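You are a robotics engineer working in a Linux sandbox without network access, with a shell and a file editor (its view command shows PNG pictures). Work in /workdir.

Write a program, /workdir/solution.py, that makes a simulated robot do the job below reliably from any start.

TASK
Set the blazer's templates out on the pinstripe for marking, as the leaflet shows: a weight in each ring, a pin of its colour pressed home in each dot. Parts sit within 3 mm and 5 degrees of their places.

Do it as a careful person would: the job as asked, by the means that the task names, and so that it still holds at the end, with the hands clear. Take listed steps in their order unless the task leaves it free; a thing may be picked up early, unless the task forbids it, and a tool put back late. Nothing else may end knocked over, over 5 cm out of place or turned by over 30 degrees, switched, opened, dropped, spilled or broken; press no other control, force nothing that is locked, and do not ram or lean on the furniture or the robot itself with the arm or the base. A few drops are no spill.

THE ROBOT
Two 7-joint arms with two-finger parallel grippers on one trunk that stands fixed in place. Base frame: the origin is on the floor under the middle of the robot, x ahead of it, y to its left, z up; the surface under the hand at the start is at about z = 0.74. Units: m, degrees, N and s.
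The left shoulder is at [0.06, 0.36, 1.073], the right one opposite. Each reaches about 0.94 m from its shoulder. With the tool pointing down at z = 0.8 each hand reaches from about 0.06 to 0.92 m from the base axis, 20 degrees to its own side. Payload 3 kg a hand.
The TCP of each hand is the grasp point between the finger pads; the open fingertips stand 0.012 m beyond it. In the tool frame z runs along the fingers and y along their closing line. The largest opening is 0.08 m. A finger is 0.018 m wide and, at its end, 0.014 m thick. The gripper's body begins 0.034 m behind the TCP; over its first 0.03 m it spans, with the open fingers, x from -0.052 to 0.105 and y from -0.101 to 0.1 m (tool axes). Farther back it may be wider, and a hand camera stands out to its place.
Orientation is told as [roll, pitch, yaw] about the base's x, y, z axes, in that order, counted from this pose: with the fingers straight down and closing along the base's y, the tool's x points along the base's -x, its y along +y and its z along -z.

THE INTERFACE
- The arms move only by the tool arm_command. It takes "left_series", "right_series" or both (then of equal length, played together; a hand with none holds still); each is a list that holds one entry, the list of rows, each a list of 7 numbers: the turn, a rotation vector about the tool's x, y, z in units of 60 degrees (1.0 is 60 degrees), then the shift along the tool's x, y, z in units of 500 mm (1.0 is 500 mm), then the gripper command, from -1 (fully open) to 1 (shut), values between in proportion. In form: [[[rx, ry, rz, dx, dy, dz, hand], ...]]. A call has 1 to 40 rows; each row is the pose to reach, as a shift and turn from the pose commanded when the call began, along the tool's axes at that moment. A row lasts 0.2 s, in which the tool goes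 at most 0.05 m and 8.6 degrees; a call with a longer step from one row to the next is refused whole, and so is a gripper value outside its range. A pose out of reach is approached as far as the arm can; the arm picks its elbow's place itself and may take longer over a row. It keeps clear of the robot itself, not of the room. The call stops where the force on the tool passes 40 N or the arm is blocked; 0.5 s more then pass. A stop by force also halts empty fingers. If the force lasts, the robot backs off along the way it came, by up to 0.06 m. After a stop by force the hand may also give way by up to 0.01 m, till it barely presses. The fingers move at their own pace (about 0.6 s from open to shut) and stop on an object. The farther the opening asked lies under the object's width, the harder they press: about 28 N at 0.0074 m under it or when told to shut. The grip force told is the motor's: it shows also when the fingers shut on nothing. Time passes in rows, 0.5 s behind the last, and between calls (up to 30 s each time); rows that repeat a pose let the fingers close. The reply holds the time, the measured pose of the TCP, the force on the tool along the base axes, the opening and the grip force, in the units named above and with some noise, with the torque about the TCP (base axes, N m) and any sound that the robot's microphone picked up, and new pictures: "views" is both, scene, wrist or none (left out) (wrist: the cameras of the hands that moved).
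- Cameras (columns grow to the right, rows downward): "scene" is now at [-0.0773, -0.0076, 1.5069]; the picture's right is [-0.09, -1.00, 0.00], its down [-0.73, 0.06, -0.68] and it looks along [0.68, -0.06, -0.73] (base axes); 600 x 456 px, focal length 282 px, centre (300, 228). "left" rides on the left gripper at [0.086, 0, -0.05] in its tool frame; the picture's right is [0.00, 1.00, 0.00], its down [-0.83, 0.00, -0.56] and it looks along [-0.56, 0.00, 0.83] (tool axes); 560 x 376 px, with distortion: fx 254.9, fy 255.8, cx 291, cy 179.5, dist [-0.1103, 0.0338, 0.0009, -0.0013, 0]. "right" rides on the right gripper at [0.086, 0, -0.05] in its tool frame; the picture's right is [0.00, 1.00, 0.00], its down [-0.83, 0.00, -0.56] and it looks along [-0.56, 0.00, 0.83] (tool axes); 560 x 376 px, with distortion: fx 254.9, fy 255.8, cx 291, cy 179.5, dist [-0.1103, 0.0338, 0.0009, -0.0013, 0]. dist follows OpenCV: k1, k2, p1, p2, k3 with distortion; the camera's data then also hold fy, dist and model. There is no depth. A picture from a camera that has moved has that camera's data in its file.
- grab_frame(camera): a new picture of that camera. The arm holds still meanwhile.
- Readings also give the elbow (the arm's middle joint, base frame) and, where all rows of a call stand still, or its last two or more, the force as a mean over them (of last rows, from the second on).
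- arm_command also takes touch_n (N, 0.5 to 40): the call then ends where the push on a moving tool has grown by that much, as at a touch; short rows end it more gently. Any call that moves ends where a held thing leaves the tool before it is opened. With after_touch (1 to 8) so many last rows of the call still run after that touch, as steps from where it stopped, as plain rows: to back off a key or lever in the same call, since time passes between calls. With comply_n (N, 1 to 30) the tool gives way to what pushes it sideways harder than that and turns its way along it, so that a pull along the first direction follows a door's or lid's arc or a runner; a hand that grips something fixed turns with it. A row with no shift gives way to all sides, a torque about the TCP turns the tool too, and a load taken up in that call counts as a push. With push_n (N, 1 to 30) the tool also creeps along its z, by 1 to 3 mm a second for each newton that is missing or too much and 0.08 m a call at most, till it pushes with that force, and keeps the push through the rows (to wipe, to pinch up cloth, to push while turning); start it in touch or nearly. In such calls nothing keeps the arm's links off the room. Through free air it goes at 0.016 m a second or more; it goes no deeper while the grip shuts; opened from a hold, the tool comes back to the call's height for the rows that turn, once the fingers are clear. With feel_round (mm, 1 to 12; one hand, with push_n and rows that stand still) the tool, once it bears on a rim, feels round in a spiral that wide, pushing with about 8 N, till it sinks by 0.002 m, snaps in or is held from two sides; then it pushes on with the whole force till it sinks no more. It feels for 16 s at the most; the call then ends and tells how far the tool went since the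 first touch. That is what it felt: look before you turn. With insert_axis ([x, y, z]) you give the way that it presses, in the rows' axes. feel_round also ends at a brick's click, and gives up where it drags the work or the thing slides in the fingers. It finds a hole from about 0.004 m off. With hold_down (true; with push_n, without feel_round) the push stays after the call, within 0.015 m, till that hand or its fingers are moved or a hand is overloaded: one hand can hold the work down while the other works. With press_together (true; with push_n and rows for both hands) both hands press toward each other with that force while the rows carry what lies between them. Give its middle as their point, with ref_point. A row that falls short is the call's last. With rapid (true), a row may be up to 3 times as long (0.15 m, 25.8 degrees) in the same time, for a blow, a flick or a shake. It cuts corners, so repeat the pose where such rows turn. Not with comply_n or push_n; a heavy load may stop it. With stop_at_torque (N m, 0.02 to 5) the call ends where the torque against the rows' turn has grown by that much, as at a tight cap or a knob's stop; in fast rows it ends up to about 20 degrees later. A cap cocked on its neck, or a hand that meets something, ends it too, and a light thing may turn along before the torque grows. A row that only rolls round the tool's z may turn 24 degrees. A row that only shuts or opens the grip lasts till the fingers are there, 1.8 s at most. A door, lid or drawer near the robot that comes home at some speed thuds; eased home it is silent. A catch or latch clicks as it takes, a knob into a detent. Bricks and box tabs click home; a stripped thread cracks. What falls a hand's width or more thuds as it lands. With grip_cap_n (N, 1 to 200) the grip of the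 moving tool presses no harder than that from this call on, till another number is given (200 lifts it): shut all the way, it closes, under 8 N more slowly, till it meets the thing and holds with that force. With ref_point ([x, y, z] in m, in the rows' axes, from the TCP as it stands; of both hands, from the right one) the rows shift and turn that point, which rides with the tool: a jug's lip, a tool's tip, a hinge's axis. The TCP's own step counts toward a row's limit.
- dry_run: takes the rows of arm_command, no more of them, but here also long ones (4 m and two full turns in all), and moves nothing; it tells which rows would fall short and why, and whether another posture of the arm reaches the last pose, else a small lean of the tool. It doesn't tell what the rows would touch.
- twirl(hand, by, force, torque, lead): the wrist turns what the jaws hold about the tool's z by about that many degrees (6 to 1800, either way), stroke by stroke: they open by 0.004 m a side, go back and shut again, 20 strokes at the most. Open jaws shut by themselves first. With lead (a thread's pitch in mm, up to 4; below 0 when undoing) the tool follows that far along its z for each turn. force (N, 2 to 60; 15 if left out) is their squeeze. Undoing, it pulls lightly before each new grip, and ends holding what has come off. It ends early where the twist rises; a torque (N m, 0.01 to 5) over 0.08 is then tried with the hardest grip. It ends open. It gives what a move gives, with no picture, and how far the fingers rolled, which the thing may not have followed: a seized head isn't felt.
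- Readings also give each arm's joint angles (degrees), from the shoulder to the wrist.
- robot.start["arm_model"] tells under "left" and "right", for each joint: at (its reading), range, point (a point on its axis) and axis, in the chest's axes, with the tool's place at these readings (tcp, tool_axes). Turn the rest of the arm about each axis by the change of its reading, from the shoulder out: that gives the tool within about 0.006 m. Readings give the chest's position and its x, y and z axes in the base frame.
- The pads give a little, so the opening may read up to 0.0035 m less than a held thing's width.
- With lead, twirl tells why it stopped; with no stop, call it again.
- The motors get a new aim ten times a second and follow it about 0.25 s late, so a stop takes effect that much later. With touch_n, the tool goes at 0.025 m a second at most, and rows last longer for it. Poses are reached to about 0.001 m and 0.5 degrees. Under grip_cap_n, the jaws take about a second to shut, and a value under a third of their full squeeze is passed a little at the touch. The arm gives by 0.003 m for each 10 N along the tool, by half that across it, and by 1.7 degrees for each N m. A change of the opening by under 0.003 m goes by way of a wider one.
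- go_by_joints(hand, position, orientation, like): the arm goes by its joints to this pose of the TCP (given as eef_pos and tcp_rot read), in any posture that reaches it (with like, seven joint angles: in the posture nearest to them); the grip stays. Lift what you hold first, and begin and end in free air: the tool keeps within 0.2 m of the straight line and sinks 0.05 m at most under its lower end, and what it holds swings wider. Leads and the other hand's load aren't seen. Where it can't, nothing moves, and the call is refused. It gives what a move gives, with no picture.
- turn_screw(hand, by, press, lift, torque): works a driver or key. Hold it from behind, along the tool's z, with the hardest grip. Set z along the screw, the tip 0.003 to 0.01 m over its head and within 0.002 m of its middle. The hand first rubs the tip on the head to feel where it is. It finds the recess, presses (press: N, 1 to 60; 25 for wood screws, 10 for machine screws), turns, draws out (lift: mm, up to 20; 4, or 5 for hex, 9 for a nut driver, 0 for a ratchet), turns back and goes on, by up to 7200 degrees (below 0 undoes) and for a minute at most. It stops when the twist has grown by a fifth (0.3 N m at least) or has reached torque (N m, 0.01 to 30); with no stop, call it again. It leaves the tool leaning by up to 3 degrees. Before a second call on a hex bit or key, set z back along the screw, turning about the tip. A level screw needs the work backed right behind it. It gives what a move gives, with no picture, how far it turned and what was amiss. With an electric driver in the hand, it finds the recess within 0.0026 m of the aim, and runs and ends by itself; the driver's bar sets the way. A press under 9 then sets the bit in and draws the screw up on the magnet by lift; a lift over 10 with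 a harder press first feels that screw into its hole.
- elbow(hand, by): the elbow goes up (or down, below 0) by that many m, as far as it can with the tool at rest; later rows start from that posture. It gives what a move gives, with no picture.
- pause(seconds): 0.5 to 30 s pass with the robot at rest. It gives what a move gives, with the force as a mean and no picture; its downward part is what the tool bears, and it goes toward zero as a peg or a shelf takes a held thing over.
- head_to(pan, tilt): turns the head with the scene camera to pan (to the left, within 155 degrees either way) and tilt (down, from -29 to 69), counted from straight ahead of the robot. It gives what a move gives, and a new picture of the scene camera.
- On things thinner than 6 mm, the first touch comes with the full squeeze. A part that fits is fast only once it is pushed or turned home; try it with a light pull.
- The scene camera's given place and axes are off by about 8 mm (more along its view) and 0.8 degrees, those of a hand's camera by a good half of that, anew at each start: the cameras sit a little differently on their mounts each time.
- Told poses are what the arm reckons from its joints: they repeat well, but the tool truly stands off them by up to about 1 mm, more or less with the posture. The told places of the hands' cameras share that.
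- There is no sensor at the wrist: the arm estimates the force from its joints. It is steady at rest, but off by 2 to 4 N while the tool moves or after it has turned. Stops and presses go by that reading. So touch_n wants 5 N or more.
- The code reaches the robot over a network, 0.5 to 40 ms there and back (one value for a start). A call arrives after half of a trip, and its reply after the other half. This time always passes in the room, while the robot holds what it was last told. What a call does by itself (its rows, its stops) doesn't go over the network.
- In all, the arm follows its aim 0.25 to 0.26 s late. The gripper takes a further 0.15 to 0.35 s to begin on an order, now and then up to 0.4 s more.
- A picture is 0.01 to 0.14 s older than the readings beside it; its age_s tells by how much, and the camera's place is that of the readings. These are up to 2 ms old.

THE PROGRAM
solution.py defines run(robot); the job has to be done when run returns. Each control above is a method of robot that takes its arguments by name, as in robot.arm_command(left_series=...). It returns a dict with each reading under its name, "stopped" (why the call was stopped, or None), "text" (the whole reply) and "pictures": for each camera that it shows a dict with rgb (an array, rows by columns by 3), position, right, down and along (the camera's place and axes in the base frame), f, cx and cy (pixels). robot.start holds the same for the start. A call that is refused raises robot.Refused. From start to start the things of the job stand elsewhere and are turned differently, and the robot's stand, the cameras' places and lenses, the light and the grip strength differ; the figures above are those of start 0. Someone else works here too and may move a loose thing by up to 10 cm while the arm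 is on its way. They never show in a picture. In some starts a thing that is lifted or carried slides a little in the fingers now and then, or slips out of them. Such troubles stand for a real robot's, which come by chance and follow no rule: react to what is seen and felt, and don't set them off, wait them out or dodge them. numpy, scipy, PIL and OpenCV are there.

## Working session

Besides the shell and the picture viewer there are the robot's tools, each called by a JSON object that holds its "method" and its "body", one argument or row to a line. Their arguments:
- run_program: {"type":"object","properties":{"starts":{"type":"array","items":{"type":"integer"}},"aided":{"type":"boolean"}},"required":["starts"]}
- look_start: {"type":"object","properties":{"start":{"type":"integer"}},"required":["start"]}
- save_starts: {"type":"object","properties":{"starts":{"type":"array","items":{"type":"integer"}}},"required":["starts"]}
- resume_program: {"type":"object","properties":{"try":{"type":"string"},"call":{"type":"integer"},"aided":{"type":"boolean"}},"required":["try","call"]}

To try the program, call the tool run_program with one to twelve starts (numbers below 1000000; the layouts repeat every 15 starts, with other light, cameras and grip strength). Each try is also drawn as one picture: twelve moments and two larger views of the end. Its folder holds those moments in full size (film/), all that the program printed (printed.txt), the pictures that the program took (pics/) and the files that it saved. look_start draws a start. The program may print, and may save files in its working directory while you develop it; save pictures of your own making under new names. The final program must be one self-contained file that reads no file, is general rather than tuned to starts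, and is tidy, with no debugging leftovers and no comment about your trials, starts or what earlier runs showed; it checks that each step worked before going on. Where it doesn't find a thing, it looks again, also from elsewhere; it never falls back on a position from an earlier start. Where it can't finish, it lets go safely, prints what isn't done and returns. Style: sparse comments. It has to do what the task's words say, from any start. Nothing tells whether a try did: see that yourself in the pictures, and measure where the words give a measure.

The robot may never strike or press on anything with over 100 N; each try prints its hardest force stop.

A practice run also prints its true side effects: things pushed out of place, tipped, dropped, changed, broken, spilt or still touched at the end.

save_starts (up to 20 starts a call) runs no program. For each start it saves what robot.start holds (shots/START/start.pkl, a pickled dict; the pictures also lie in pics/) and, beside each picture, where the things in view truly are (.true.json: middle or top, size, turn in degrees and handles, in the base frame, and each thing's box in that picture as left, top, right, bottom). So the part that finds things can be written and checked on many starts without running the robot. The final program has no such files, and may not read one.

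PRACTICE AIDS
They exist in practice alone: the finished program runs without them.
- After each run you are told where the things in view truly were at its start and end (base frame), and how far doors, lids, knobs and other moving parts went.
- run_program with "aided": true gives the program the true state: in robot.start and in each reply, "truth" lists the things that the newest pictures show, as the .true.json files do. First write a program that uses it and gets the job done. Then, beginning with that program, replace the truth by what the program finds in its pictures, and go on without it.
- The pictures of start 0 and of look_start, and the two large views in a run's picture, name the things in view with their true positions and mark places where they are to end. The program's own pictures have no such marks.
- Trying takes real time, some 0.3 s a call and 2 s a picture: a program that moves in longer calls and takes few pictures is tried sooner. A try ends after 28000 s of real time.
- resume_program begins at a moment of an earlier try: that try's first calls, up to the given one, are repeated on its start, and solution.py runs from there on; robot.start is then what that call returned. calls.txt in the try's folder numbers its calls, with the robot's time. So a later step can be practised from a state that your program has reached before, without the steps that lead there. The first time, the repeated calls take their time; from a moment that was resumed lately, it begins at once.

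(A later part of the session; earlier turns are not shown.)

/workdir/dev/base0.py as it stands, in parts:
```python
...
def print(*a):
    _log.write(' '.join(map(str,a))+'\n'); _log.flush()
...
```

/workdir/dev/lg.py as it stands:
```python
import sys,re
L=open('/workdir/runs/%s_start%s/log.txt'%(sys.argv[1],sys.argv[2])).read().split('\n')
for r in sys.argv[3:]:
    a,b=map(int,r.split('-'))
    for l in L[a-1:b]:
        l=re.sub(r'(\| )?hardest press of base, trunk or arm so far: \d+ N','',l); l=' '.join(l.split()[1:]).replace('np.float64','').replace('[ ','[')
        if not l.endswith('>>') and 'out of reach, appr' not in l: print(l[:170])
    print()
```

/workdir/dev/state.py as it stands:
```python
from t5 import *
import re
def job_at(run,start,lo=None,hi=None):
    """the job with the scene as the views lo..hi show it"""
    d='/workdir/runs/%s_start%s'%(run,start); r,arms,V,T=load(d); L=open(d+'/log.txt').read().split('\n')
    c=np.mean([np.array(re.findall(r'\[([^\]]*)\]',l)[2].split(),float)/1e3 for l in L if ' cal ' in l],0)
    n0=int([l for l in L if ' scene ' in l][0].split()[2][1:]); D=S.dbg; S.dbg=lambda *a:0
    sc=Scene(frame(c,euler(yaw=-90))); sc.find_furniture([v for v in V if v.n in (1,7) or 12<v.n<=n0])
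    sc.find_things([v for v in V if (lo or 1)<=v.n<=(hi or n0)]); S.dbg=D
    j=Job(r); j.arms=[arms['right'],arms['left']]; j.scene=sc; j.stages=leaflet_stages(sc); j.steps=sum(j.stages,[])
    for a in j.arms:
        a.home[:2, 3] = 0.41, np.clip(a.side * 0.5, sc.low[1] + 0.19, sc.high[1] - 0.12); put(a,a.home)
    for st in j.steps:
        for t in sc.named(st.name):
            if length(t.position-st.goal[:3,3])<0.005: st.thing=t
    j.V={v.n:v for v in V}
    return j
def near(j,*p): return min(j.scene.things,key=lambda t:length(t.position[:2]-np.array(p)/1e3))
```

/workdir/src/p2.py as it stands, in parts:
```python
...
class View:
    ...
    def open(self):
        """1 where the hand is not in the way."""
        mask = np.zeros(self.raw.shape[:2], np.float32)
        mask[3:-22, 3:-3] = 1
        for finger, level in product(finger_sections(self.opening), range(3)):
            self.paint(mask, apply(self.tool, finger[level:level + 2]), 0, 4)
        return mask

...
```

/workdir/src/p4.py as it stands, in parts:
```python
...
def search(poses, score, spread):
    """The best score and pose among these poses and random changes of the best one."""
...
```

```bash
cd /workdir && cat src/p4.py
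```

```text
# ---------------------------------------------------------------- finding things

def blobs(view, mask, radius, z):
    """The middles of patches about as thick as a round thing of that radius at that height."""
    depth = cv2.distanceTransform(ndimage.binary_fill_holes(mask).astype(np.uint8), cv2.DIST_L2, 5)
    labels, count = ndimage.label(depth > 1.5)
    for label, box in enumerate(ndimage.find_objects(labels, count), 1):
        patch = depth[box] * (labels[box] == label)
        corner = np.array([box[1].start, box[0].start])
        spot = view.on_level(corner + np.unravel_index(patch.argmax(), patch.shape)[::-1], z)
        expected = radius * view.focal[0] / max(apply(inverse(view.camera), spot)[2], 0.01)
        if 0.5 * expected < patch.max() < 2.2 * expected:
            cores, number = ndimage.label(patch > 0.55 * patch.max())
            for middle in ndimage.center_of_mass(patch, cores, range(1, number + 1)):
                yield corner + middle[::-1]


def likeness(poses, points, images):
    """For each pose, the mean of the views' images at the points that it carries."""
    placed = apply_each(np.asarray(poses), points)
    return np.mean([sample(image, view.project(placed)).mean(1) for view, image in images.items()], 0)


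def search(poses, score, spread):
    """The best score and pose among these poses and random changes of the best one."""
    chance, poses = np.random.default_rng(0), np.asarray(poses)
    for size in (1, 0.7, 0.4, 0.2):
        best = poses[score(poses).argmax()]
        poses = np.array([best] + [varied(best, change) for change in chance.normal(0, size, (120, 6)) * spread])
    scores = score(poses)
    return scores.max(), poses[scores.argmax()]


def slopes(step, steepest):
    """Tilts in all directions, about so many degrees apart."""
    return [np.eye(3)] + [turn([*way * np.radians(angle), 0]) for angle in range(step, steepest + 1, step)
                          for way in circle(min(6 * angle // step, 14))]


def lying(middle, direction):
    """The pose of a pin whose head has that middle and whose needle points that way."""
    axes = euler(yaw=direction) @ euler(pitch=-90)
    return frame(middle - axes[:, 2] * HEAD / 2, axes)


def end_over_end(pose):
    return pose @ frame(HEAD * UP, euler(roll=180))


def needle_contrast(pose, views, obstacles):
    """How plainly a thin line shows where a pin in this pose has its needle."""
    points = apply(pose, np.outer(np.linspace(-0.003, -0.011, 9), UP))
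    total = 0.0
    for view in views:
        pixels = view.project(points)
        across = unit(pixels[-1] - pixels[0])[::-1] * [1, -1]
        clear = in_sight(points, view.camera[:3, 3], [Pin('', pose), *obstacles]) & (sample(view.open, pixels) > 0.99)
        if clear.sum() < 3:
            continue
        scale = view.focal[0] * 0.001 / length(points[0] - view.camera[:3, 3])
        spots = pixels[clear, None] + across * np.arange(-7, 8)[:, None] * (1.6 + scale) / 4
        red, green = (np.log(np.maximum(sample(plane, spots), 1)) for plane in view.rgb[:2])
        for profile in (red, -red / 2, 3 * (red - green)):
            ridge = profile[:, 4:-4] - np.maximum(profile[:, :-8], profile[:, 8:])
            total += scale * np.clip(np.median(ridge, 0).max(), 0, 0.25)
    return total


class Scene:
    """What is known to stand on the table."""

    def __init__(self, board):
        self.board = Board(board)
        self.table = board[2, 3] - BOARD_HEIGHT
        self.fixtures = [self.board] + [Peg(board @ frame([*(pattern.place + hole), 0]))
                                        for pattern in PATTERNS.values() for hole in pattern.holes]
        self.low, self.high = board[:2, 3] - [0.35, 0.52], board[:2, 3] + [0.3, 0.7]  # till the edges are seen
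        self.things = []

    def obstacles(self, *but):
        return self.fixtures + [thing for thing in self.things if thing not in but]

    def named(self, *names):
        return [thing for thing in self.things if thing.name in names]

    def place_of(self, name):
        return self.board.pose @ frame([*PATTERNS[name].place, 0])

    def room(self, points, but=(), limit=0.03):
        """Distance from each point to the walls and to what stands on the table, up to a limit."""
        room = np.minimum(np.minimum(points[..., 1] - self.low[1], self.high[0] - points[..., 0]), limit)
        low, high = points.reshape(-1, 3).min(0), points.reshape(-1, 3).max(0)
        for obstacle in self.obstacles(*but):
            if length(obstacle.position - np.clip(obstacle.position, low, high)) < obstacle.size + limit:
                room = np.minimum(room, obstacle.distance(points))
        return room

    def level_at(self, point, but=()):
        """The height of what a thing would rest on there."""
        on_board = (abs(apply(inverse(self.board.pose), point)[:2]) < BOARD_HALF).all()
        sheets = [sheet.position[2] + SHEET for sheet in self.named(*PATTERNS)
                  if sheet not in but and beyond(sheet.pattern.outline, apply(inverse(sheet.pose), point)) < 0]
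        racks = [rack.position[2] for rack in self.fixtures
                 if isinstance(rack, Rack) and rack.distance(at_height(point, self.table)) < 0]
        return max([self.table + BOARD_HEIGHT * on_board] + sheets + racks)

    def is_open_ground(self, point):
        return (self.low < point[:2]).all() and (point[:2] < self.high).all() and all(
            fixture.distance(point) > -0.002 for fixture in self.fixtures if isinstance(fixture, Leaflet))

    def best_views(self, views, point, count, radius=0.015):
        def worth(view):
            ray = view.camera[:3, 3] - point
            around = view.project(point + rim(radius, 0, 12)[0])
            return sample(view.open, around).mean() ** 3 * unit(ray)[2] ** 2 / length(ray)

        ranked = sorted(((worth(view), i) for i, view in enumerate(views)), reverse=True)
        return [views[i] for value, i in ranked[:count] if value > max(0.5, 0.25 * ranked[0][0])]

    def find_furniture(self, views):
        ground = plan_of(at_height(self.board.position, self.table), (0.55, 0.85), 0.003)
        seen, bare, white = np.zeros((3, *ground.shape[:2]), bool)
        for view in views:
            pixels, (red, green, blue) = view.project(ground), view.rgb
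            steep = unit(view.camera[:3, 3] - ground)[..., 2] > 0.5
            seen |= steep & (sample(view.open, pixels) > 0.5)
            bare |= ndimage.binary_opening(steep & (sample(view.table, pixels) > 0.5))
            pale = (abs(red / green - 1) < 0.12) * (blue > 0.9 * green) * view.open
            white |= steep & (sample(pale, pixels) > 0.5)
        labels = ndimage.label(ndimage.binary_opening(bare, iterations=3))[0]
        top = ground[(np.bincount(labels.ravel()) > 1500)[labels] & (labels > 0)][:, :2]
        if len(top):
            self.low, self.high = top.min(0), top.max(0)
        beside_board = block(apply(inverse(self.board.pose), ground), BOARD_HALF + 0.02, -1, 1) > 0
        paper = np.where(white & ~bare, 1.0, -1.0) * seen * beside_board * (ground[..., 0] < self.high[0] - 0.05)
        points = grid(np.arange(-0.2235, 0.225, 0.003), np.arange(-0.0135, 0.024, 0.003)).reshape(-1, 2)
        inside = np.where((abs(points[:, 0]) < Leaflet.half_width) & (points[:, 1] > 0), 1, -1)
        for _ in range(2):
            score, pose = match(paper, ground, points, inside, np.arange(-110, -69, 1.0))
            dbg('leaflet', score, pose is not None and (pose[:3, 3] * 1e3, heading(pose[:3, 0])))  #DBG
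            if score > 0.45:
                self.fixtures.append(Leaflet(pose))
                paper *= self.fixtures[-1].distance(ground) > 0.03
        self.find_rack(views)

    def find_rack(self, views):
        def mosaic(images, ground):
            pixels = [view.project(ground) for view in views]
            cover = sum(sample(view.open, where) for view, where in zip(views, pixels))
            return sum(sample(image, where) for image, where in zip(images, pixels)) / np.maximum(cover, 1)

        wood = [(view.card > 0.12) * view.open for view in views]
        ground = plan_of(at_height(self.board.position + [0.17, 0, 0], self.table + Rack.height), (0.06, 0.4), 0.002)
        points = plan_of(0, Rack.half + 0.008, 0.002).reshape(-1, 3)
        inside = np.where(block(points, Rack.half, -1, 1) < 0, 1, -1)
        score, pose = match(mosaic(wood, ground), ground, points, inside, np.arange(-110, -69, 2))
        dbg('rack', score)  #DBG
        if score > 0.25:
            holes = [np.clip(view.dark - blur(view.dark, 2.5), 0, 0.3) * cv2.erode(blur(mask, 2), np.ones((5, 5)))
                     for view, mask in zip(views, wood)]
            ground = plan_of(pose[:3, 3], (0.04, 0.09), 0.0005)
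            spots = mosaic(holes, ground) * (Rack(pose).distance(ground - 0.02 * UP) < -0.009)
            finer = match(spots, ground, np.outer(np.arange(-2, 3), [0.04, 0]), 1,
                          heading(pose[:3, 0]) + np.arange(-2, 2.1, 0.5))[1]
            self.fixtures.append(Rack(pose if finer is None else finer))

    def line_of_sight(self, view, pixel, low, high, step):
        return np.array([view.on_level(pixel, self.table + z) for z in np.arange(low, high, step)])

    def find_dots(self, views, colour):
        """The places of the coloured dots that have card round them."""
        masks = {view: blur((getattr(view, colour) > 0.2) * view.open, 1) for view in views}
        dots = []
        for view in views:
            for pixel in blobs(view, masks[view] > 0.5, DOT_RADIUS, self.table):
                ray = self.line_of_sight(view, pixel, SHEET, 0.065, 0.001)
                spot = ray[len(ray) // 4]
                around = sample((view.card > 0.18) * view.open, view.project(spot + rim(0.016, 0, 12)[0])).mean()
                if around > 0.7 and self.is_open_ground(spot) and all(length(ray - dot).min() > 0.008 for dot in dots):
                    near = {seen: masks[seen] for seen in [view] + self.best_views(views, spot, 4)}
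                    scores = likeness([frame(point) for point in ray], rim(0.009, 0, 16)[0], near)
                    resting = [abs(point[2] - SHEET - self.level_at(point, self.things)) < 0.0006 for point in ray]
                    dots.append(ray[(scores + 0.08 * np.array(resting)).argmax()])
        return dots

    def sunk(self, points):
        """How deep each point lies in the table or the board."""
        return np.maximum(self.table - points[..., 2], -self.board.distance(points))

    def guess_template(self, name, anchor, dot, views):
        """Turns and tilts a template about one of its dots till it covers the most card and print."""
        card = {view: view.signed(view.card > 0.18) for view in views}
        printed = {view: view.printed for view in views}
        pattern = PATTERNS[name]
        seam, beside = (at_height(pattern.sides(by, 0.012)[0] - anchor, 0) for by in (-SEAM, 0.003))
        ring = rim(RING_RADIUS, 0, 20, pattern.ring - anchor)[0]

        def score(poses):
            sunk = self.sunk(apply_each(poses, seam)).max(1)
            return (likeness(poses, seam, card) - likeness(poses, beside, card) / 2 + likeness(poses, ring, printed)
                    + likeness(poses, seam, printed) / 2 - 8 * sunk.clip(0))

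        turns = np.array([frame(axes=euler(yaw=yaw)) for yaw in range(0, 360, 4)])
        level = search(frame(dot) @ turns, score, [0, 0, 0, 0, 0, 0.02])
        tilts = np.vstack([frame(dot, slope) @ turns for slope in slopes(8, 32)])
        tilted = search(tilts, score, [0.001] * 3 + [0.05] * 3)
        value, pose = tilted if tilted[0] > level[0] + 0.1 else level
        return value, Template(name, pose @ frame([*-anchor, -SHEET]))

    def find_templates(self, views):
        guesses = []
        for colour in sorted({pattern.colour for name, pattern in PATTERNS.items() if not self.named(name)}):
            for dot, (name, pattern) in product(self.find_dots(views, colour), PATTERNS.items()):
                near = self.best_views(views, dot, 3, 0.06)
                for anchor in pattern.dots if near and pattern.colour == colour and not self.named(name) else ():
                    score, template = self.guess_template(name, anchor, dot, near)
                    if score > 0.35:
                        guesses.append((score / 2 + self.refit(template, near), template, dot))
        for score, template, dot in sorted(guesses, key=lambda guess: -guess[0]):
            if _S.get('v'): print('   guess %.2f' % score, (dot * 1e3).round(), template.name, told(template))  #DBG
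            if not any(other.name == template.name or length(other.dots - dot).min() < 0.008
                       for other in self.named(*PATTERNS)):
                share = self.refit(template, self.best_views(views, template.position, 4, 0.06))
                template.share = (score, share)  #DBG
                if _S.get('v'): print('      -> %.2f' % share, told(template))  #DBG
                if share > 0.5:
                    self.things.append(template)

    def black_spots(self, views):
        """Where a weight may stand, each place with the line of sight and the pictures that show it best."""
        spots = []
        for view in views:
            mask = cv2.morphologyEx(blur(view.black, 1.5), cv2.MORPH_OPEN, np.ones((7, 7))) > 0.5
            for pixel in blobs(view, mask, 0.85 * WEIGHT_RADIUS, self.table + DISC):
                spot = view.on_level(pixel, self.board.position[2] + DISC)
                spot = view.on_level(pixel, self.level_at(spot) + Weight.centre[2]) - Weight.centre
                steep = unit(view.camera[:3, 3] - spot)[2] > 0.6
                if steep and self.is_open_ground(spot) and all(length(spot - other) > 0.004 for other in spots):
                    spots.append(spot)
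                    near = list(dict.fromkeys(self.best_views(views, spot, 3) + [view]))[:3]
                    yield spot, self.line_of_sight(view, pixel, 0.008, 0.055, 0.003), near

    def find_weights(self, views):
        def wanted(spot):
            known = self.named('weight')
            return len(known) < len(PATTERNS) and all(length((other.position - spot)[:2]) > 0.03 for other in known)

        spots, doubtful = list(self.black_spots(views)), []
        for spot, _, near in spots:
            share, weight = self.try_weight(frame(spot), near) if wanted(spot) else (0, None)
            if share > 0.8:
                self.things.append(weight)
            elif share > 0.6:
                doubtful.append((share + 0.1, weight))
        doubtful += [self.try_tipped_weight(ray, near) for spot, ray, near in spots if wanted(spot) and len(near) > 1]
        for share, weight in sorted(doubtful, key=lambda tried: -tried[0]):
            if share > 0.35 and wanted(weight.position):
                self.things.append(weight)

    def try_weight(self, pose, views):
        """Fits a weight near that pose; gives how much of it the pictures bear out, and the weight."""
        def blackness(points):
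            pixels = {view: view.project(apply(weight.pose, points)) for view in views}
            shown = sum(sample(view.open, where).sum() for view, where in pixels.items())
            return sum(sample(view.black, where).sum() for view, where in pixels.items()) / max(shown, 1)

        weight = Weight(pose)
        share = fit(weight, views, self.obstacles(), weight.tumbling if weight.tilted else None, (8, 4, 2))
        face = np.vstack([rim(radius, DISC, 12)[0] for radius in (0.006, 0.012, 0.017)])
        weight.share = (share, blackness(face), blackness(Weight.knob))  #DBG
        if _S.get('v') and share > 0.3: print('      -> ', np.array(weight.share), told(weight))  #DBG
        if weight.tilted:
            share -= 0.2 * (1 - blackness(Weight.knob)) + 30 * self.unrest(weight.pose[None])[0]
        return share * (blackness(face) > (0.65 if weight.tilted else 0.75)), weight

    def unrest(self, poses):
        """How far a weight in each pose is from bearing on something on both sides of its middle."""
        points = apply_each(poses, Weight.body)
        room = np.minimum(self.room(points), points[..., 2] - self.table)
        along = ((points - apply_each(poses, Weight.centre[None]))[..., :2] * unit(poses[:, None, :2, 2])).sum(-1)
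        gaps = [abs(np.where(side * along >= 0, room, 1).min(1)) for side in (-1, 1)]
        return np.maximum(np.max(gaps, 0) - 0.002, 0)

    def try_tipped_weight(self, ray, views):
        def score(poses):
            return likeness(poses, Weight.body, black) - 15 * self.unrest(poses)

        black = {view: blur(view.signed(view.black), 1) for view in views}
        centred = np.array([[frame(point, slope) for point in ray] for slope in slopes(18, 126)])
        guesses = np.array([along[score(along).argmax()] for along in centred @ frame(-Weight.centre)])
        return max((self.try_weight(search([guess], score, [0.002] * 3 + [0.1] * 3)[1], views)
                    for guess in guesses[np.argsort(-score(guesses))[:12]]), key=lambda tried: tried[0])

    def find_pins(self, views):
        for colour in ('red', 'blue'):
            masks = {view: view.signed(getattr(view, colour) > 0.2) for view in views}
            for view, sheet in product(views, self.named(*PATTERNS)):
                for dot in sheet.pattern.dots:
                    view.paint(masks[view], apply(sheet.pose, rim(DOT_RADIUS + 0.001, SHEET, 16, dot)[0]), 0, 1)
            for view in views:
                for pixel in blobs(view, masks[view] > 0, PIN_RADIUS, self.table + 0.015):
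                    ray = self.line_of_sight(view, pixel, 0.006, 0.05, 0.003)
                    known = any(other.distance(ray).min() < 0.002 for other in self.named(colour))
                    if not known and self.is_open_ground(ray[0]) and unit(ray[1] - ray[0])[2] > 0.55:
                        self.find_pin_on(ray, colour, {seen: masks[seen] for seen in self.best_views(views, ray[4], 5)})

    def find_pin_on(self, ray, colour, masks):
        """Tries lying and standing pins along a line of sight."""
        inner = np.vstack([rim(0.003, z, 4)[0] for z in np.linspace(0.002, HEAD - 0.002, 6)])
        above = [(point, point[2] - self.level_at(point)) for point in ray]
        families = ([lying(point + (PIN_RADIUS - height) * UP, direction) @ frame(along * UP)
                     for point, height in above if abs(height - PIN_RADIUS) < 0.002
                     for direction in range(0, 180, 12) for along in (-0.006, -0.003, 0, 0.003, 0.006)],
                    [frame(point - along * UP) for point, height in above for along in (0.006, 0.012, 0.018)
                     if -0.004 < height - along < 0.003 or 0 < self.room(point - along * UP, self.things) < NEEDLE])
        found = []
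        for poses in families:
            if poses and masks:
                scores = likeness(poses, inner, {view: blur(mask, 1.5) for view, mask in masks.items()})
                pin = Pin(colour, poses[scores.argmax()])
                found.append((self.refit(pin, list(masks)), pin))
        share, pin = max(found, key=lambda entry: entry[0], default=(0, None))
        if share > 0.55 and all(length(other.middle - pin.middle) > 0.009 for other in self.named(colour)):
            pin.share = [f[0] for f in found]  #DBG
            self.things.append(pin)
            self.find_needle(pin, list(masks))

    def find_needle(self, pin, views):
        """Turns a pin so that its needle is where one shows; gives how sure that is."""
        if pin.upright:  # on the bare table there is no room for a needle under the head
            if pin.standing == (pin.middle[2] < self.table + HEAD / 2 + 0.008):
                pin.pose = end_over_end(pin.pose)
            return 1.0
        this, other = (needle_contrast(pose, views, self.obstacles(pin)) for pose in (pin.pose, end_over_end(pin.pose)))
        pin.needle = (this, other)  #DBG
        if other > this:
            pin.pose = end_over_end(pin.pose)
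        return abs(this - other)

    def refit(self, thing, views):
        """Fits a thing where it lies; one that fits badly may lie tilted on something."""
        def fitted(each, spread, reaches):
            share = fit(each, views, self.obstacles(thing), spread, reaches)
            return share * (self.sunk(each.position) < 0.005)

        perched = copy(thing)
        share = fitted(thing, None, (7, 4, 2, 2))
        if thing.tilted:
            share = fitted(thing, [0.6 * spread for spread in thing.tumbling], (7, 4, 2, 2))
        if share < 0.8 and len(views) > 1:
            better = fitted(perched, thing.tumbling, (14, 10, 7, 4, 2, 2))
            if better > share + 0.12:
                thing.pose, share = perched.pose, better
        thing.pose = shifted(thing.pose, np.clip(self.table - apply(thing.pose, thing.body)[:, 2].min(), 0, 0.002) * UP)
        return share

    def find_things(self, views):
        """Adds the things that are not known yet."""
        self.find_templates(views)
        self.find_weights(views)
        self.find_pins(views)
```

```bash
cd /workdir && sed -n 1,345p src/p3.py; python dev/lg.py 023 76 170-184 | cut -c1-200;  python dev/lg.py 023 113 176-187 | cut -c1-200
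```

```text
# ---------------------------------------------------------------- the kit

def outward(polygon):
    """Outward normals of a clockwise polygon's sides."""
    return unit(np.roll(polygon, -1, 0) - polygon)[:, ::-1] * [-1, 1]


def grown(polygon, by):
    after = outward(polygon)
    before = np.roll(after, 1, 0)
    return polygon + by * (before + after) / (1 + (before * after).sum(1))[:, None]


def beyond(polygon, points):
    """About how far the points lie outside a nearly convex polygon."""
    normals = outward(polygon)
    return (points[..., :2] @ normals.T - (polygon * normals).sum(1)).max(-1)


class Pattern:
    """A template as the leaflet lays it: mm from the board's middle, x to the right, y to the back."""

    def __init__(self, outline, knob, ring, dots, colour, holes, rounded=()):
        self.place = np.array(knob) / 1000
        self.outline, self.ring, self.dots, self.holes = (
            np.array(part) / 1000 - self.place for part in (outline, ring, dots, holes))
        self.colour, self.rounded = colour, rounded

    def sides(self, offset, step):
        """Points and normals along the straight parts of the outline."""
        polygon = grown(self.outline, offset)
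        points, normals = [], []
        for i, normal in enumerate(outward(polygon)):
            j = (i + 1) % len(polygon)
            skip = [0.023 + offset if k in self.rounded else 0.005 for k in (i, j)]
            for along in np.arange(skip[0], length(polygon[j] - polygon[i]) - skip[1], step):
                points.append(polygon[i] + unit(polygon[j] - polygon[i]) * along)
                normals.append(normal)
        return np.array(points), np.array(normals)


PATTERNS = {
    'flap': Pattern([(41.6, 86.5), (191.6, 86.5), (191.6, 18.5), (41.6, 18.5)],
                    (108.6, 52.5), (151.6, 49.5), [(70.6, 42.45)], 'blue', [(52.6, 74.5), (182.6, 74.5)], (2, 3)),
    'collar': Pattern([(-187.9, 92.4), (-83.0, 86.4), (21.9, 92.4), (-3.0, 12.4), (-187.9, 24.4)],
                      (-85.0, 54.3), (-37.0, 51.4), [(-134.95, 56.3)], 'red', [(-175.9, 58.4), (-1.0, 60.4)]),
    'lapel': Pattern([(-18.2, -55.7), (166.7, -9.7), (196.8, -35.7), (196.8, -91.7), (-18.2, -91.7)],
                     (99.8, -59.7), (147.8, -51.7), [(23.8, -69.75), (62.75, -65.75)], 'red',
                     [(-7.2, -75.7), (185.8, -77.7)]),
    'cuff': Pattern([(-190.0, -15.7), (-54.0, -15.7), (-30.0, -39.7), (-30.0, -87.7), (-190.0, -87.7)],
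                    (-106.0, -51.7), (-149.0, -47.7), [(-64.05, -47.75)], 'blue', [(-180.0, -73.7), (-40.0, -73.7)]),
}
BOARD_HALF, BOARD_HEIGHT, PEG_HEIGHT = np.array([0.21, 0.11]), 0.018, 0.012
SHEET, KNOB_TOP, KNOB_RADIUS, RING_RADIUS, DOT_RADIUS = 0.003, 0.021, 0.0075, 0.024, 0.0105
SEAM = 0.004  # from a template's edge to its dashed line
HEAD, NEEDLE, PIN_RADIUS = 0.024, 0.014, 0.006
DISC, WEIGHT_TOP, WEIGHT_RADIUS = 0.012, 0.03, 0.021


def drawn_outlines():
    parts = [(pattern.place, *pattern.sides(0.0015, 0.005)) for pattern in PATTERNS.values()]
    return (at_height(np.vstack([place + points for place, points, _ in parts]), 0),
            at_height(np.vstack([normals for _, _, normals in parts]), 0))


def slab(flat, z, low, high):
    """Distance to a prism, given the distance to its plan."""
    upright = np.maximum(low - z, z - high)
    return np.hypot(np.maximum(flat, 0), np.maximum(upright, 0)) + np.minimum(np.maximum(flat, upright), 0)


def post(points, radius, low, high, at=(0, 0)):
    return slab(np.hypot(points[..., 0] - at[0], points[..., 1] - at[1]) - radius, points[..., 2], low, high)


def block(points, half, low, high, at=(0, 0)):
    flat = slab(abs(points[..., 0] - at[0]) - half[0], points[..., 1] - at[1], -half[1], half[1])
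    return slab(flat, points[..., 2], low, high)


def rim(radius, z, count, at=(0, 0)):
    """Points, normals and tangents round a level circle."""
    normals = at_height(circle(count), 0)
    return np.array([normals * radius + [*at, z], normals, np.cross(UP, normals)])


def silhouette(eye, bottom, top, flanks):
    """Points, normals and tangents on a turned body's outline; each section is a height and a radius."""
    parts = []
    for (z, radius), way in ((bottom, -1), (top, 1)):
        ring = rim(radius, z, 28)
        side_shows = ((eye - ring[0]) * ring[1]).sum(1) > 0
        ring = ring[:, side_shows != (way * (eye[2] - z) > 0)]
        ring[1] = unit(ring[1] + way * UP)
        parts.append(ring)
    for z, radius in flanks:
        if length(eye[:2]) > max(0.35 * abs(eye[2] - z), 1.5 * radius):
            graze = np.degrees(np.arccos(radius / length(eye[:2])))
            parts += [rim(radius, z, 1) @ euler(yaw=heading(eye) + side * graze).T for side in (-1, 1)]
    return np.concatenate(parts, 1)


class Thing:
    size, way_out = 0.25, UP
    tumbling = [0.01, 0.01, 0.01, 0.2, 0.2, 0]

    def __init__(self, pose):
        self.pose = pose

    @property
    def position(self):
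        return self.pose[:3, 3]

    middle = position

    @property
    def standing(self):
        return tilt(self.pose) < 45

    @property
    def tilted(self):
        """Whether it does not simply lie flat."""
        return tilt(self.pose) > 2

    def distance(self, points):
        return self.local_distance(apply(inverse(self.pose), points))

    def shows_in(self, view, obstacles):
        """Whether the thing's colour is where its face should be, as far as that is in sight."""
        colour, points = self.face(view)
        pixels = view.project(points)
        shown = in_sight(points, view.camera[:3, 3], obstacles) & (sample(view.open, pixels) > 0.99)
        return sample(colour.astype(np.float32), pixels)[shown].sum() >= 0.8 * shown.sum()


class Board(Thing):
    def local_distance(self, points):
        folded = np.concatenate([abs(points[..., :2]), points[..., 2:]], -1)
        return np.minimum(block(points, BOARD_HALF, -1, 0),
                          block(folded, (0.009, 0.008), -1, 0.004 - BOARD_HEIGHT, (0.219, 0.08)))


class Peg(Thing):
    size = PEG_HEIGHT

    def local_distance(self, points):
        return post(points, 0.0023, 0, PEG_HEIGHT)


class Rack(Thing):
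    size, half, height = 0.11, np.array([0.1, 0.016]), 0.02

    def local_distance(self, points):
        return block(points, self.half, -1, 0)


class Leaflet(Thing):
    """A card that stands like a tent; its origin is the middle of its front foot."""
    size, half_width, depth = 0.36, 0.21, 0.193

    def local_distance(self, points):
        x, y, z = np.moveaxis(points, -1, 0)
        roof = (abs(y - self.depth / 2) - self.depth / 2) * 0.942 + z * 0.335
        return slab(np.maximum(roof, z - 0.267), x, -self.half_width, self.half_width) - 0.004


class Template(Thing):
    """Its origin is under the knob."""
    size = 0.125
    sliding, in_hand = [0.02, 0.02, 0.0003, 0.004, 0.004, 0.2], [0.005, 0.005, 0.003, 0.05, 0.05, 0.1]
    tumbling = [0.02, 0.02, 0.02, 0.2, 0.2, 0.2]

    def __init__(self, name, pose):
        super().__init__(pose)
        self.name, self.label, self.pattern = name, f'{name} template', PATTERNS[name]
        self.body = at_height(np.vstack([self.pattern.outline, self.pattern.sides(0, 0.01)[0]]), 0)

    @property
    def dots(self):
        return apply(self.pose, at_height(self.pattern.dots, SHEET))

    def lies_under(self, other):
        local = apply(inverse(self.pose) @ other.pose, other.body)
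        return (local[beyond(self.pattern.outline, local) < 0, 2] - 0.001).sum() > 0

    def local_distance(self, points):
        return np.minimum(slab(beyond(self.pattern.outline, points), points[..., 2], 0, SHEET),
                          post(points, KNOB_RADIUS, 0, KNOB_TOP))

    def face(self, view):
        return view.card > 0.15, apply(self.pose, at_height(self.pattern.sides(-0.002, 0.005)[0], SHEET))

    def marks(self, view, eye):
        points, normals = self.pattern.sides(0, 0.005)
        points, normals = at_height(points, SHEET), at_height(normals, 0)
        facing = (unit(eye - points) * normals).sum(1) > 0.15
        sides = np.array([points - SEAM * normals * facing[:, None], normals, np.cross(UP, normals)])
        yield view.yellow, 'edge', 0.03, sides[:, ~facing]
        yield view.dark, 'line', 0.008, sides[:, facing]
        yield view.dark, 'line', 0.02, rim(RING_RADIUS, SHEET, 40, self.pattern.ring)
        for dot in self.pattern.dots:
            yield -view.yellow, 'edge', 0.03, rim(DOT_RADIUS, SHEET, 20, dot)


class Weight(Thing):
    """Its origin is the middle of its underside."""
    name, label, size = 'weight', 'weight', 0.04
    sliding, in_hand = [0.02, 0.02, 0, 0, 0, 0], [0.00025, 0.00025, 0.003, 0.01, 0.01, 0]
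    centre, knob = 0.008 * UP, rim(KNOB_RADIUS - 0.001, WEIGHT_TOP - 0.001, 12)[0]
    body = np.vstack([rim(WEIGHT_RADIUS, z, 16)[0] for z in (0, DISC)] + [knob])

    def local_distance(self, points):
        return np.minimum(post(points, WEIGHT_RADIUS, 0, DISC), post(points, KNOB_RADIUS, 0, WEIGHT_TOP))

    def face(self, view):
        return view.black, apply(self.pose, np.vstack([rim(radius, DISC, 16)[0] for radius in (0.012, 0.018)]))

    def marks(self, view, eye):
        bottom, *flanks, top = [(z, WEIGHT_RADIUS) for z in np.linspace(0.0005, DISC - 0.0005, 4)]
        edge = silhouette(eye, bottom, top, flanks)
        rays = edge[0, :, None] + unit(eye - edge[0])[:, None] * np.linspace(0.005, 0.04, 12)[:, None]
        yield view.dark_bulk, 'edge', 0.025, edge[:, post(rays, 0.01, DISC, WEIGHT_TOP).min(1) > 0.001]


class Pin(Thing):
    """Its origin is where the needle leaves the head; z runs up the head, and x is up while it lies."""
    size, sure = 0.03, False
    in_hand = [0.001, 0.001, 0.001, 0.015, 0.015, 0]
    body = np.vstack([rim(PIN_RADIUS, z, 8)[0] for z in (0, HEAD)] + [-NEEDLE * UP])

    def __init__(self, colour, pose):
        super().__init__(pose)
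        self.name, self.label = colour, f'{colour} pin'

    @property
    def middle(self):
        return apply(self.pose, HEAD / 2 * UP)

    @property
    def upright(self):
        """Standing on its needle or on its head."""
        return abs(tilt(self.pose) - 90) > 45

    tilted = upright

    @property
    def way_out(self):
        return self.pose[:3, 2] if self.standing else UP

    @property
    def sliding(self):
        return [0.01, 0.01, 0, 0, 0, 0] if self.upright else [0.0003, 0.02, 0.02, 0.5, 0.02, 0]

    def local_distance(self, points):
        return np.minimum(post(points, PIN_RADIUS, 0, HEAD), post(points, 0.001, -NEEDLE, 0))

    def face(self, view):
        axis = apply(self.pose, np.outer(np.linspace(0.002, HEAD - 0.002, 10), UP))
        return getattr(view, self.name) > 0.1, axis + PIN_RADIUS * unit(view.camera[:3, 3] - axis)

    def marks(self, view, eye):
        yield getattr(view, self.name), 'edge', 0.04, silhouette(
            eye, (0.0002, 0.0066), (HEAD - 0.0004, 0.0059), [(z, 0.0055) for z in np.linspace(0.006, 0.018, 6)])


# ---------------------------------------------------------------- fitting shapes to pictures

def trace(view, image, points, normals, reach, kind, least, tangents=None, slide=0):
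    """Seeks a bright 'line', or an 'edge' that is bright on the inner side, across each point.

    Returns which points are in sight, at which it was found, the pixels found and the search directions.
    """
    pixels = view.project(points)
    across = unit(view.project(points + 1e-4 * normals) - pixels)
    if tangents is not None:
        square = unit(view.project(points + 1e-4 * tangents) - pixels)[:, ::-1] * [1, -1]
        across = square * np.sign((square * across).sum(1))[:, None]
    pixels = pixels + slide
    steps = np.arange(-reach - 4, reach + 4.01, 0.5)
    spots = pixels[:, None] + across[:, None] * steps[:, None]
    order, sigma = (2, 2.6) if kind == 'line' else (1, 1.6)
    response = -ndimage.gaussian_filter1d(sample(image, spots), sigma, order=order, mode='nearest') * sigma ** order
    free = ndimage.minimum_filter1d(sample(view.open, spots), 7) > 0.99
    response *= free
    best = (response * (1 - 0.35 * (steps / reach) ** 2))[:, 8:-8].argmax(1) + 8
    before, peak, after = (response[np.arange(len(best)), best + k] for k in (-1, 0, 1))
    fraction = (before - after) / (2 * np.minimum(before - 2 * peak + after, -1e-9))
    shown = free[:, len(steps) // 2]
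    found = shown & (peak > least) & (abs(fraction) < 1.5)
    return shown, found, pixels + across * (steps[best] + 0.5 * np.clip(fraction, -2, 2))[:, None], across


def minimise(misses, guess, spread, scale, rounds=3):
    """Robust least squares on pixel misses, with a prior that the unknowns lie within spread of zero."""
    free = np.nonzero(spread)[0]
    guess = np.array(guess, float)
    for _ in range(rounds):
        now = misses(guess)
        slopes = np.array([(misses(guess + 1e-6 * step) - now) / 1e-6 for step in np.eye(len(guess))[free]])
        weighted = slopes / (scale ** 2 + now ** 2)
        prior = 1 / np.asarray(spread)[free] ** 2
        guess[free] -= np.linalg.solve(weighted @ slopes.T + np.diag(prior), weighted @ now + prior * guess[free])
    return guess


def varied(pose, change):
    return pose @ frame(change[:3], turn(change[3:6]))


def best_slide(image, pixels, search):
    """How far each pixel goes when all are turned, scaled and shifted onto the brightest part of the image."""
    windows = np.lib.stride_tricks.sliding_window_view(np.pad(image, search), (2 * search + 1,) * 2)
    size, best = np.array(image.shape[::-1]), (-1, None)
    for scale, yaw in product(np.linspace(-0.003, 0.003, 9) * search, np.linspace(-0.12, 0.12, 7) * search):
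        moved = size / 2 + (1 + scale) * (pixels - size / 2) @ euler(yaw=yaw)[:2, :2]
        columns, rows = moved[((moved > 0) & (moved < size - 1)).all(1)].round().astype(int).T
        score = windows[rows, columns].sum(0)
        if score.max() > best[0]:
            best = score.max(), moved - pixels + np.unravel_index(score.argmax(), score.shape)[::-1] - search
    return best[1]


def match(image, ground, points, weights, yaws):
    """The best score and level pose for weighted points laid on a plan; ground holds the plan's places."""
    cell = ground[1, 0, 0] - ground[0, 0, 0]
    best = (0.0, None)
    for yaw in yaws:
        cells = np.round(points[:, :2] @ euler(yaw=yaw)[:2, :2].T / cell).astype(int)
        half = abs(cells).max(0)
        kernel = np.zeros(2 * half + 1, np.float32)
        np.add.at(kernel, tuple((cells + half).T), weights / len(points))
        score = cv2.filter2D(image.astype(np.float32), -1, kernel, borderType=cv2.BORDER_CONSTANT)
        if score.max() > best[0]:
            best = (score.max(), frame(ground.reshape(-1, 3)[score.argmax()], euler(yaw=yaw)))
    return best


def plan_of(middle, half, cell):
    return at_height(grid(*(np.arange(-h, h, cell) for h in half)), 0) + middle


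def find_board(view):
    """The board's rough pose from its drawn outlines, or None."""
    ground = plan_of([0.62, 0, ROUGH_TABLE + BOARD_HEIGHT], (0.38, 0.6), 0.002)
    lines = blur(sample(view.lines, view.project(ground)), 1.2)
c751 v162 gripped 0.0156 [2.3 -0.6 0.9] [0.07 0.32 0.22]
c755 v162 SETBACK (chaos) weight [665. -131. 824.]
c756 v162 SETBACK Setback: the left arm was stopped: dropped.
c783 v172 scene 13 12 fla[662 -94] col[666 100] lap[550 -85] cuf[559 120] blu[652 -56] blu[562 79] red[667 150] red[540 -9] red[544 -48] wei[759 286] wei[851 326] wei[691
c783 v172 ===== weight on the collar
c784 v172 grasp weight right cost 1.5 room 15.1 w 40 yaw -0 lean 0 True
c786 v173 hover share 0.73 [-0.21 0.13 0. ] @[691 -99 775] t0 ERR [-0.3 -0.8 -1.1] t0
c790 v173 gripped 0.0152 [0.8 0.8 -0.4] [0.12 0.09 0.11]
c795 v174 in hand weight share 0.88 [0.07 0. 27.11] [-0.09 0.02 31.7 ] turn [0.07 -0.02 0. ] @[662 51 790] t0 ERR [-0.2 -0. -0.6] t0
c798 v174 laid 0.0 [1.1 0.1 -0.7] [-0.49 0.05 0.21]
c804 v176 sits weight on the collar 2 share 0.78 [-0.09 -0.79 -0. ] tilt 0.0 yaw 0.0 @[661 51 775] t0 ERR [-0.4 -0.7 -1. ] t0
c804 v176 ===== weight on the lapel
c805 v176 grasp weight left cost 1.8 room 17.2 w 40 yaw -50 lean 0 True
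c808 v177 hover share 1.00 [1. -1.57 0. ] @[788 213 752] t0 ERR [0.9 -1.3 -3.1] t0
c812 v177 >> stopped in row 1 (left hand): the force on the tool passed its limit at 40 N (the readings are from after the stop); the commanded pose is now the measured o

c770 v180 SETBACK (chaos) weight [696. -141. 825.]
c771 v180 SETBACK Setback: the right arm was stopped: dropped.
c796 v190 scene 13 12 fla[662 -143] col[664 50] lap[550 -135] cuf[557 71] blu[652 -106] blu[562 29] red[666 100] red[540 -59] red[544 -98] wei[768 160] wei[782 81] wei[78
c796 v190 ===== weight on the collar
c797 v190 grasp weight right cost 1.6 room 15.0 w 40 yaw -0 lean 0 True
c799 v191 hover share 0.65 [0.63 -0.03 0. ] @[720 -100 773] t0 ERR [-0.1 0.2 -0.1] t0
c803 v191 gripped 0.0156 [0.3 -0.9 0.7] [-0.1 0.19 0.43]
c806 v191 SETBACK (chaos) weight [665. -4. 809.]
c807 v191 SETBACK Setback: the right arm was stopped: dropped.
c832 v201 scene 13 12 fla[662 -143] col[664 50] lap[550 -135] cuf[557 71] blu[652 -106] blu[562 29] red[666 100] red[540 -59] red[544 -98] wei[697 -31] wei[768 160] wei[7
c832 v201 ===== weight on the lapel
c833 v201 grasp weight right cost 1.8 room 11.8 w 40 yaw -0 lean 0 True
```

```bash
cd /workdir && cat > dev/sd.py <<'E'
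import glob,re,numpy as np,sys
np.set_printoptions(suppress=True,precision=2,linewidth=160)
R={}
for f in sorted(glob.glob('runs/%s_start*/log.txt'%sys.argv[1])):
    for l in open(f):
        if ' sits ' in l and 'share' in l:
            k='weight' if 'weight' in l else 'pin' if ' pin ' in l else 'sheet'
            A=re.findall(r'\[([^\]]*)\]',l); m=np.array(A[0].split(),float); sh=float(re.search(r'share (\S+)',l)[1])
            e=np.array(A[2].split(),float) if len(A)>2 else np.full(3,np.nan)
            R.setdefault(k,[]).append([*m,*e,sh])
for k,v in R.items():
    v=np.array(v); d=np.hypot(v[:,0],v[:,1]); print(k,len(v),'miss pct',np.percentile(d,[50,90,95,99,100]),'mean',v[:,:3].mean(0),'n>1.5',(d>1.5).sum(),'err mean',np.nanmean(v[:,3:6],0),'sd',np.nanstd(v[:,3:6],0),'share min',np.sort(v[:,6])[:5])
E
python dev/sd.py '02[0-3]'; sed -n 345,424p src/p3.py; cat dev/t15.py | head -40
```

```text
sheet 302 miss pct [0.42 0.84 1.02 1.35 1.85] mean [-0.05  0.04 -0.28] n>1.5 2 err mean [ 0.11 -0.16  0.22] sd [0.38 0.5  0.43] share min [0.73 0.76 0.76 0.77 0.78]
pin 417 miss pct [0.28 0.59 0.71 1.44 1.67] mean [-0.04  0.07 -1.01] n>1.5 3 err mean [ 2.14  4.12 -0.08] sd [19.51 25.48  0.57] share min [0.   0.39 0.54 0.63 0.68]
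weight 216 miss pct [0.46 0.82 1.01 1.66 1.82] mean [-0.03 -0.04  0.  ] n>1.5 6 err mean [ 0.11 -0.06 -0.02] sd [0.38 0.38 0.4 ] share min [0.58 0.59 0.6  0.62 0.64]
    lines = blur(sample(view.lines, view.project(ground)), 1.2)
    score, pose = match(lines - blur(lines, 5), ground, drawn_outlines()[0], 1, np.arange(0, 360, 2))
    dbg('board', score)  #DBG
    return pose if score > 0.002 else None


def calibrate(arm, views, board):
    """Fits the camera's mount and the board's pose to the drawn outlines; gives the pose and the share that fits."""
    points, normals = drawn_outlines()
    mount, change = arm.mount, np.zeros(12)
    spread = [0.02, 0.02, 0.01, 0, 0, 0.05] + [0.005, 0.005, 0.008] + [0.008] * 3
    for search, reach in ((40, 7), (24, 6), (8, 5), (0, 4), (0, 2), (0, 2)):
        pose, traces = varied(board, change), []
        placed, across = apply(pose, points), normals @ pose[:3, :3].T
        for view in views:
            slide = search and best_slide(blur(view.lines, 2), view.project(placed), search)
            traces.append(trace(view, view.ink, placed, across, reach, 'line', 0.012, np.cross(UP, across), slide))

        def misses(guess):
            placed, camera = apply(varied(board, guess), points), varied(mount, guess[6:])
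            return np.concatenate([((view.project(placed[ok], view.tool @ camera) - pixels[ok]) * way[ok]).sum(1)
                                   for view, (_, ok, pixels, way) in zip(views, traces)])

        change = minimise(misses, change, spread, (search / 2 + reach) / 4, 5)
        arm.mount = varied(mount, change[6:])
    share = (abs(misses(change)) < 1).sum() / max(sum(t[0].sum() for t in traces), 150)
    dbg('cal', arm.name, change[6:9] * 1e3, np.degrees(change[9:]), varied(board, change)[:3, 3] * 1e3, 'share %.2f res %.2f' % (share, 1.48 * np.median(abs(misses(change)))))  #DBG
    return varied(board, change), share


def in_sight(points, eye, obstacles):
    """Whether nothing stands between each point and the eye."""
    rays = points[:, None] + unit(eye - points)[:, None] * np.array([4, 8, 13, 19, 26, 36, 50, 75, 110])[:, None] / 1000
    clear = np.ones(len(points), bool)
    for obstacle in obstacles:
        if (length(points - obstacle.position) < obstacle.size + 0.06).any():
            clear &= obstacle.distance(rays).min(1) > 0.0007
    return clear


def against_dot(points, eye, colour, obstacles):
    """Whether a dot of that colour lies behind each point."""
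    behind = np.zeros(len(points), bool)
    for sheet in obstacles:
        if isinstance(sheet, Template) and sheet.pattern.colour == colour:
            for dot in sheet.dots:
                ground = eye + (points - eye) * (dot[2] - eye[2]) / np.minimum(points[:, 2:] - eye[2], -1e-6)
                behind |= length(ground - dot) < DOT_RADIUS + 0.0015
    return behind


def fit(thing, views, obstacles=(), spread=None, reaches=(5, 3, 2)):
    """Moves the thing's pose onto its marks in the pictures; gives the share of them that fit."""
    start, change = thing.pose, np.zeros(6)
    obstacles = [other for other in obstacles if other is not thing] + [thing] * isinstance(thing, Template)
    for reach in reaches:
        traces, shown, most = [], 0, 0
        for view in views:
            eye = view.camera[:3, 3]
            for image, kind, least, (local, normals, tangents) in thing.marks(view, apply(inverse(thing.pose), eye)):
                points, axes = apply(thing.pose, local), thing.pose[:3, :3]
                seen, found, pixels, way = trace(view, image, points, normals @ axes.T, reach, kind, least,
                                                 tangents @ axes.T)
                clear = in_sight(points, eye, obstacles) & ~against_dot(points, eye, thing.name, obstacles)
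                shown, most = shown + (seen & clear).sum(), max(most, len(local))
                traces.append((view, local[found & clear], pixels[found & clear], way[found & clear]))
        if sum(len(local) for _, local, _, _ in traces) < 6:
            return 0.0

        def misses(guess):
            pose = varied(start, guess)
            return np.concatenate([((view.project(apply(pose, local)) - pixels) * way).sum(1)
                                   for view, local, pixels, way in traces])

        change = minimise(misses, change, spread or thing.sliding, reach / 3)
        thing.pose = varied(start, change)
    thing.traces, thing.res = traces, misses(change)  #DBG
    return (abs(misses(change)) < 1.2).sum() / max(shown, 0.45 * most)


from state import *
import time
for i,(sc,V,p) in enumerate(pickle.load(open('W.pkl','rb'))):
    if sys.argv[1:] and str(i) not in sys.argv[1:]: continue
    S._S['truth']=sum([v.truth for v in V],[]); S._S['v']=len(sys.argv)>1; t=time.time(); n=len(sc.things); sc.find_weights(V)
    print(i,round(time.time()-t,1),*[str(np.array(w.share))+told(w) for w in sc.things[n:]])
```

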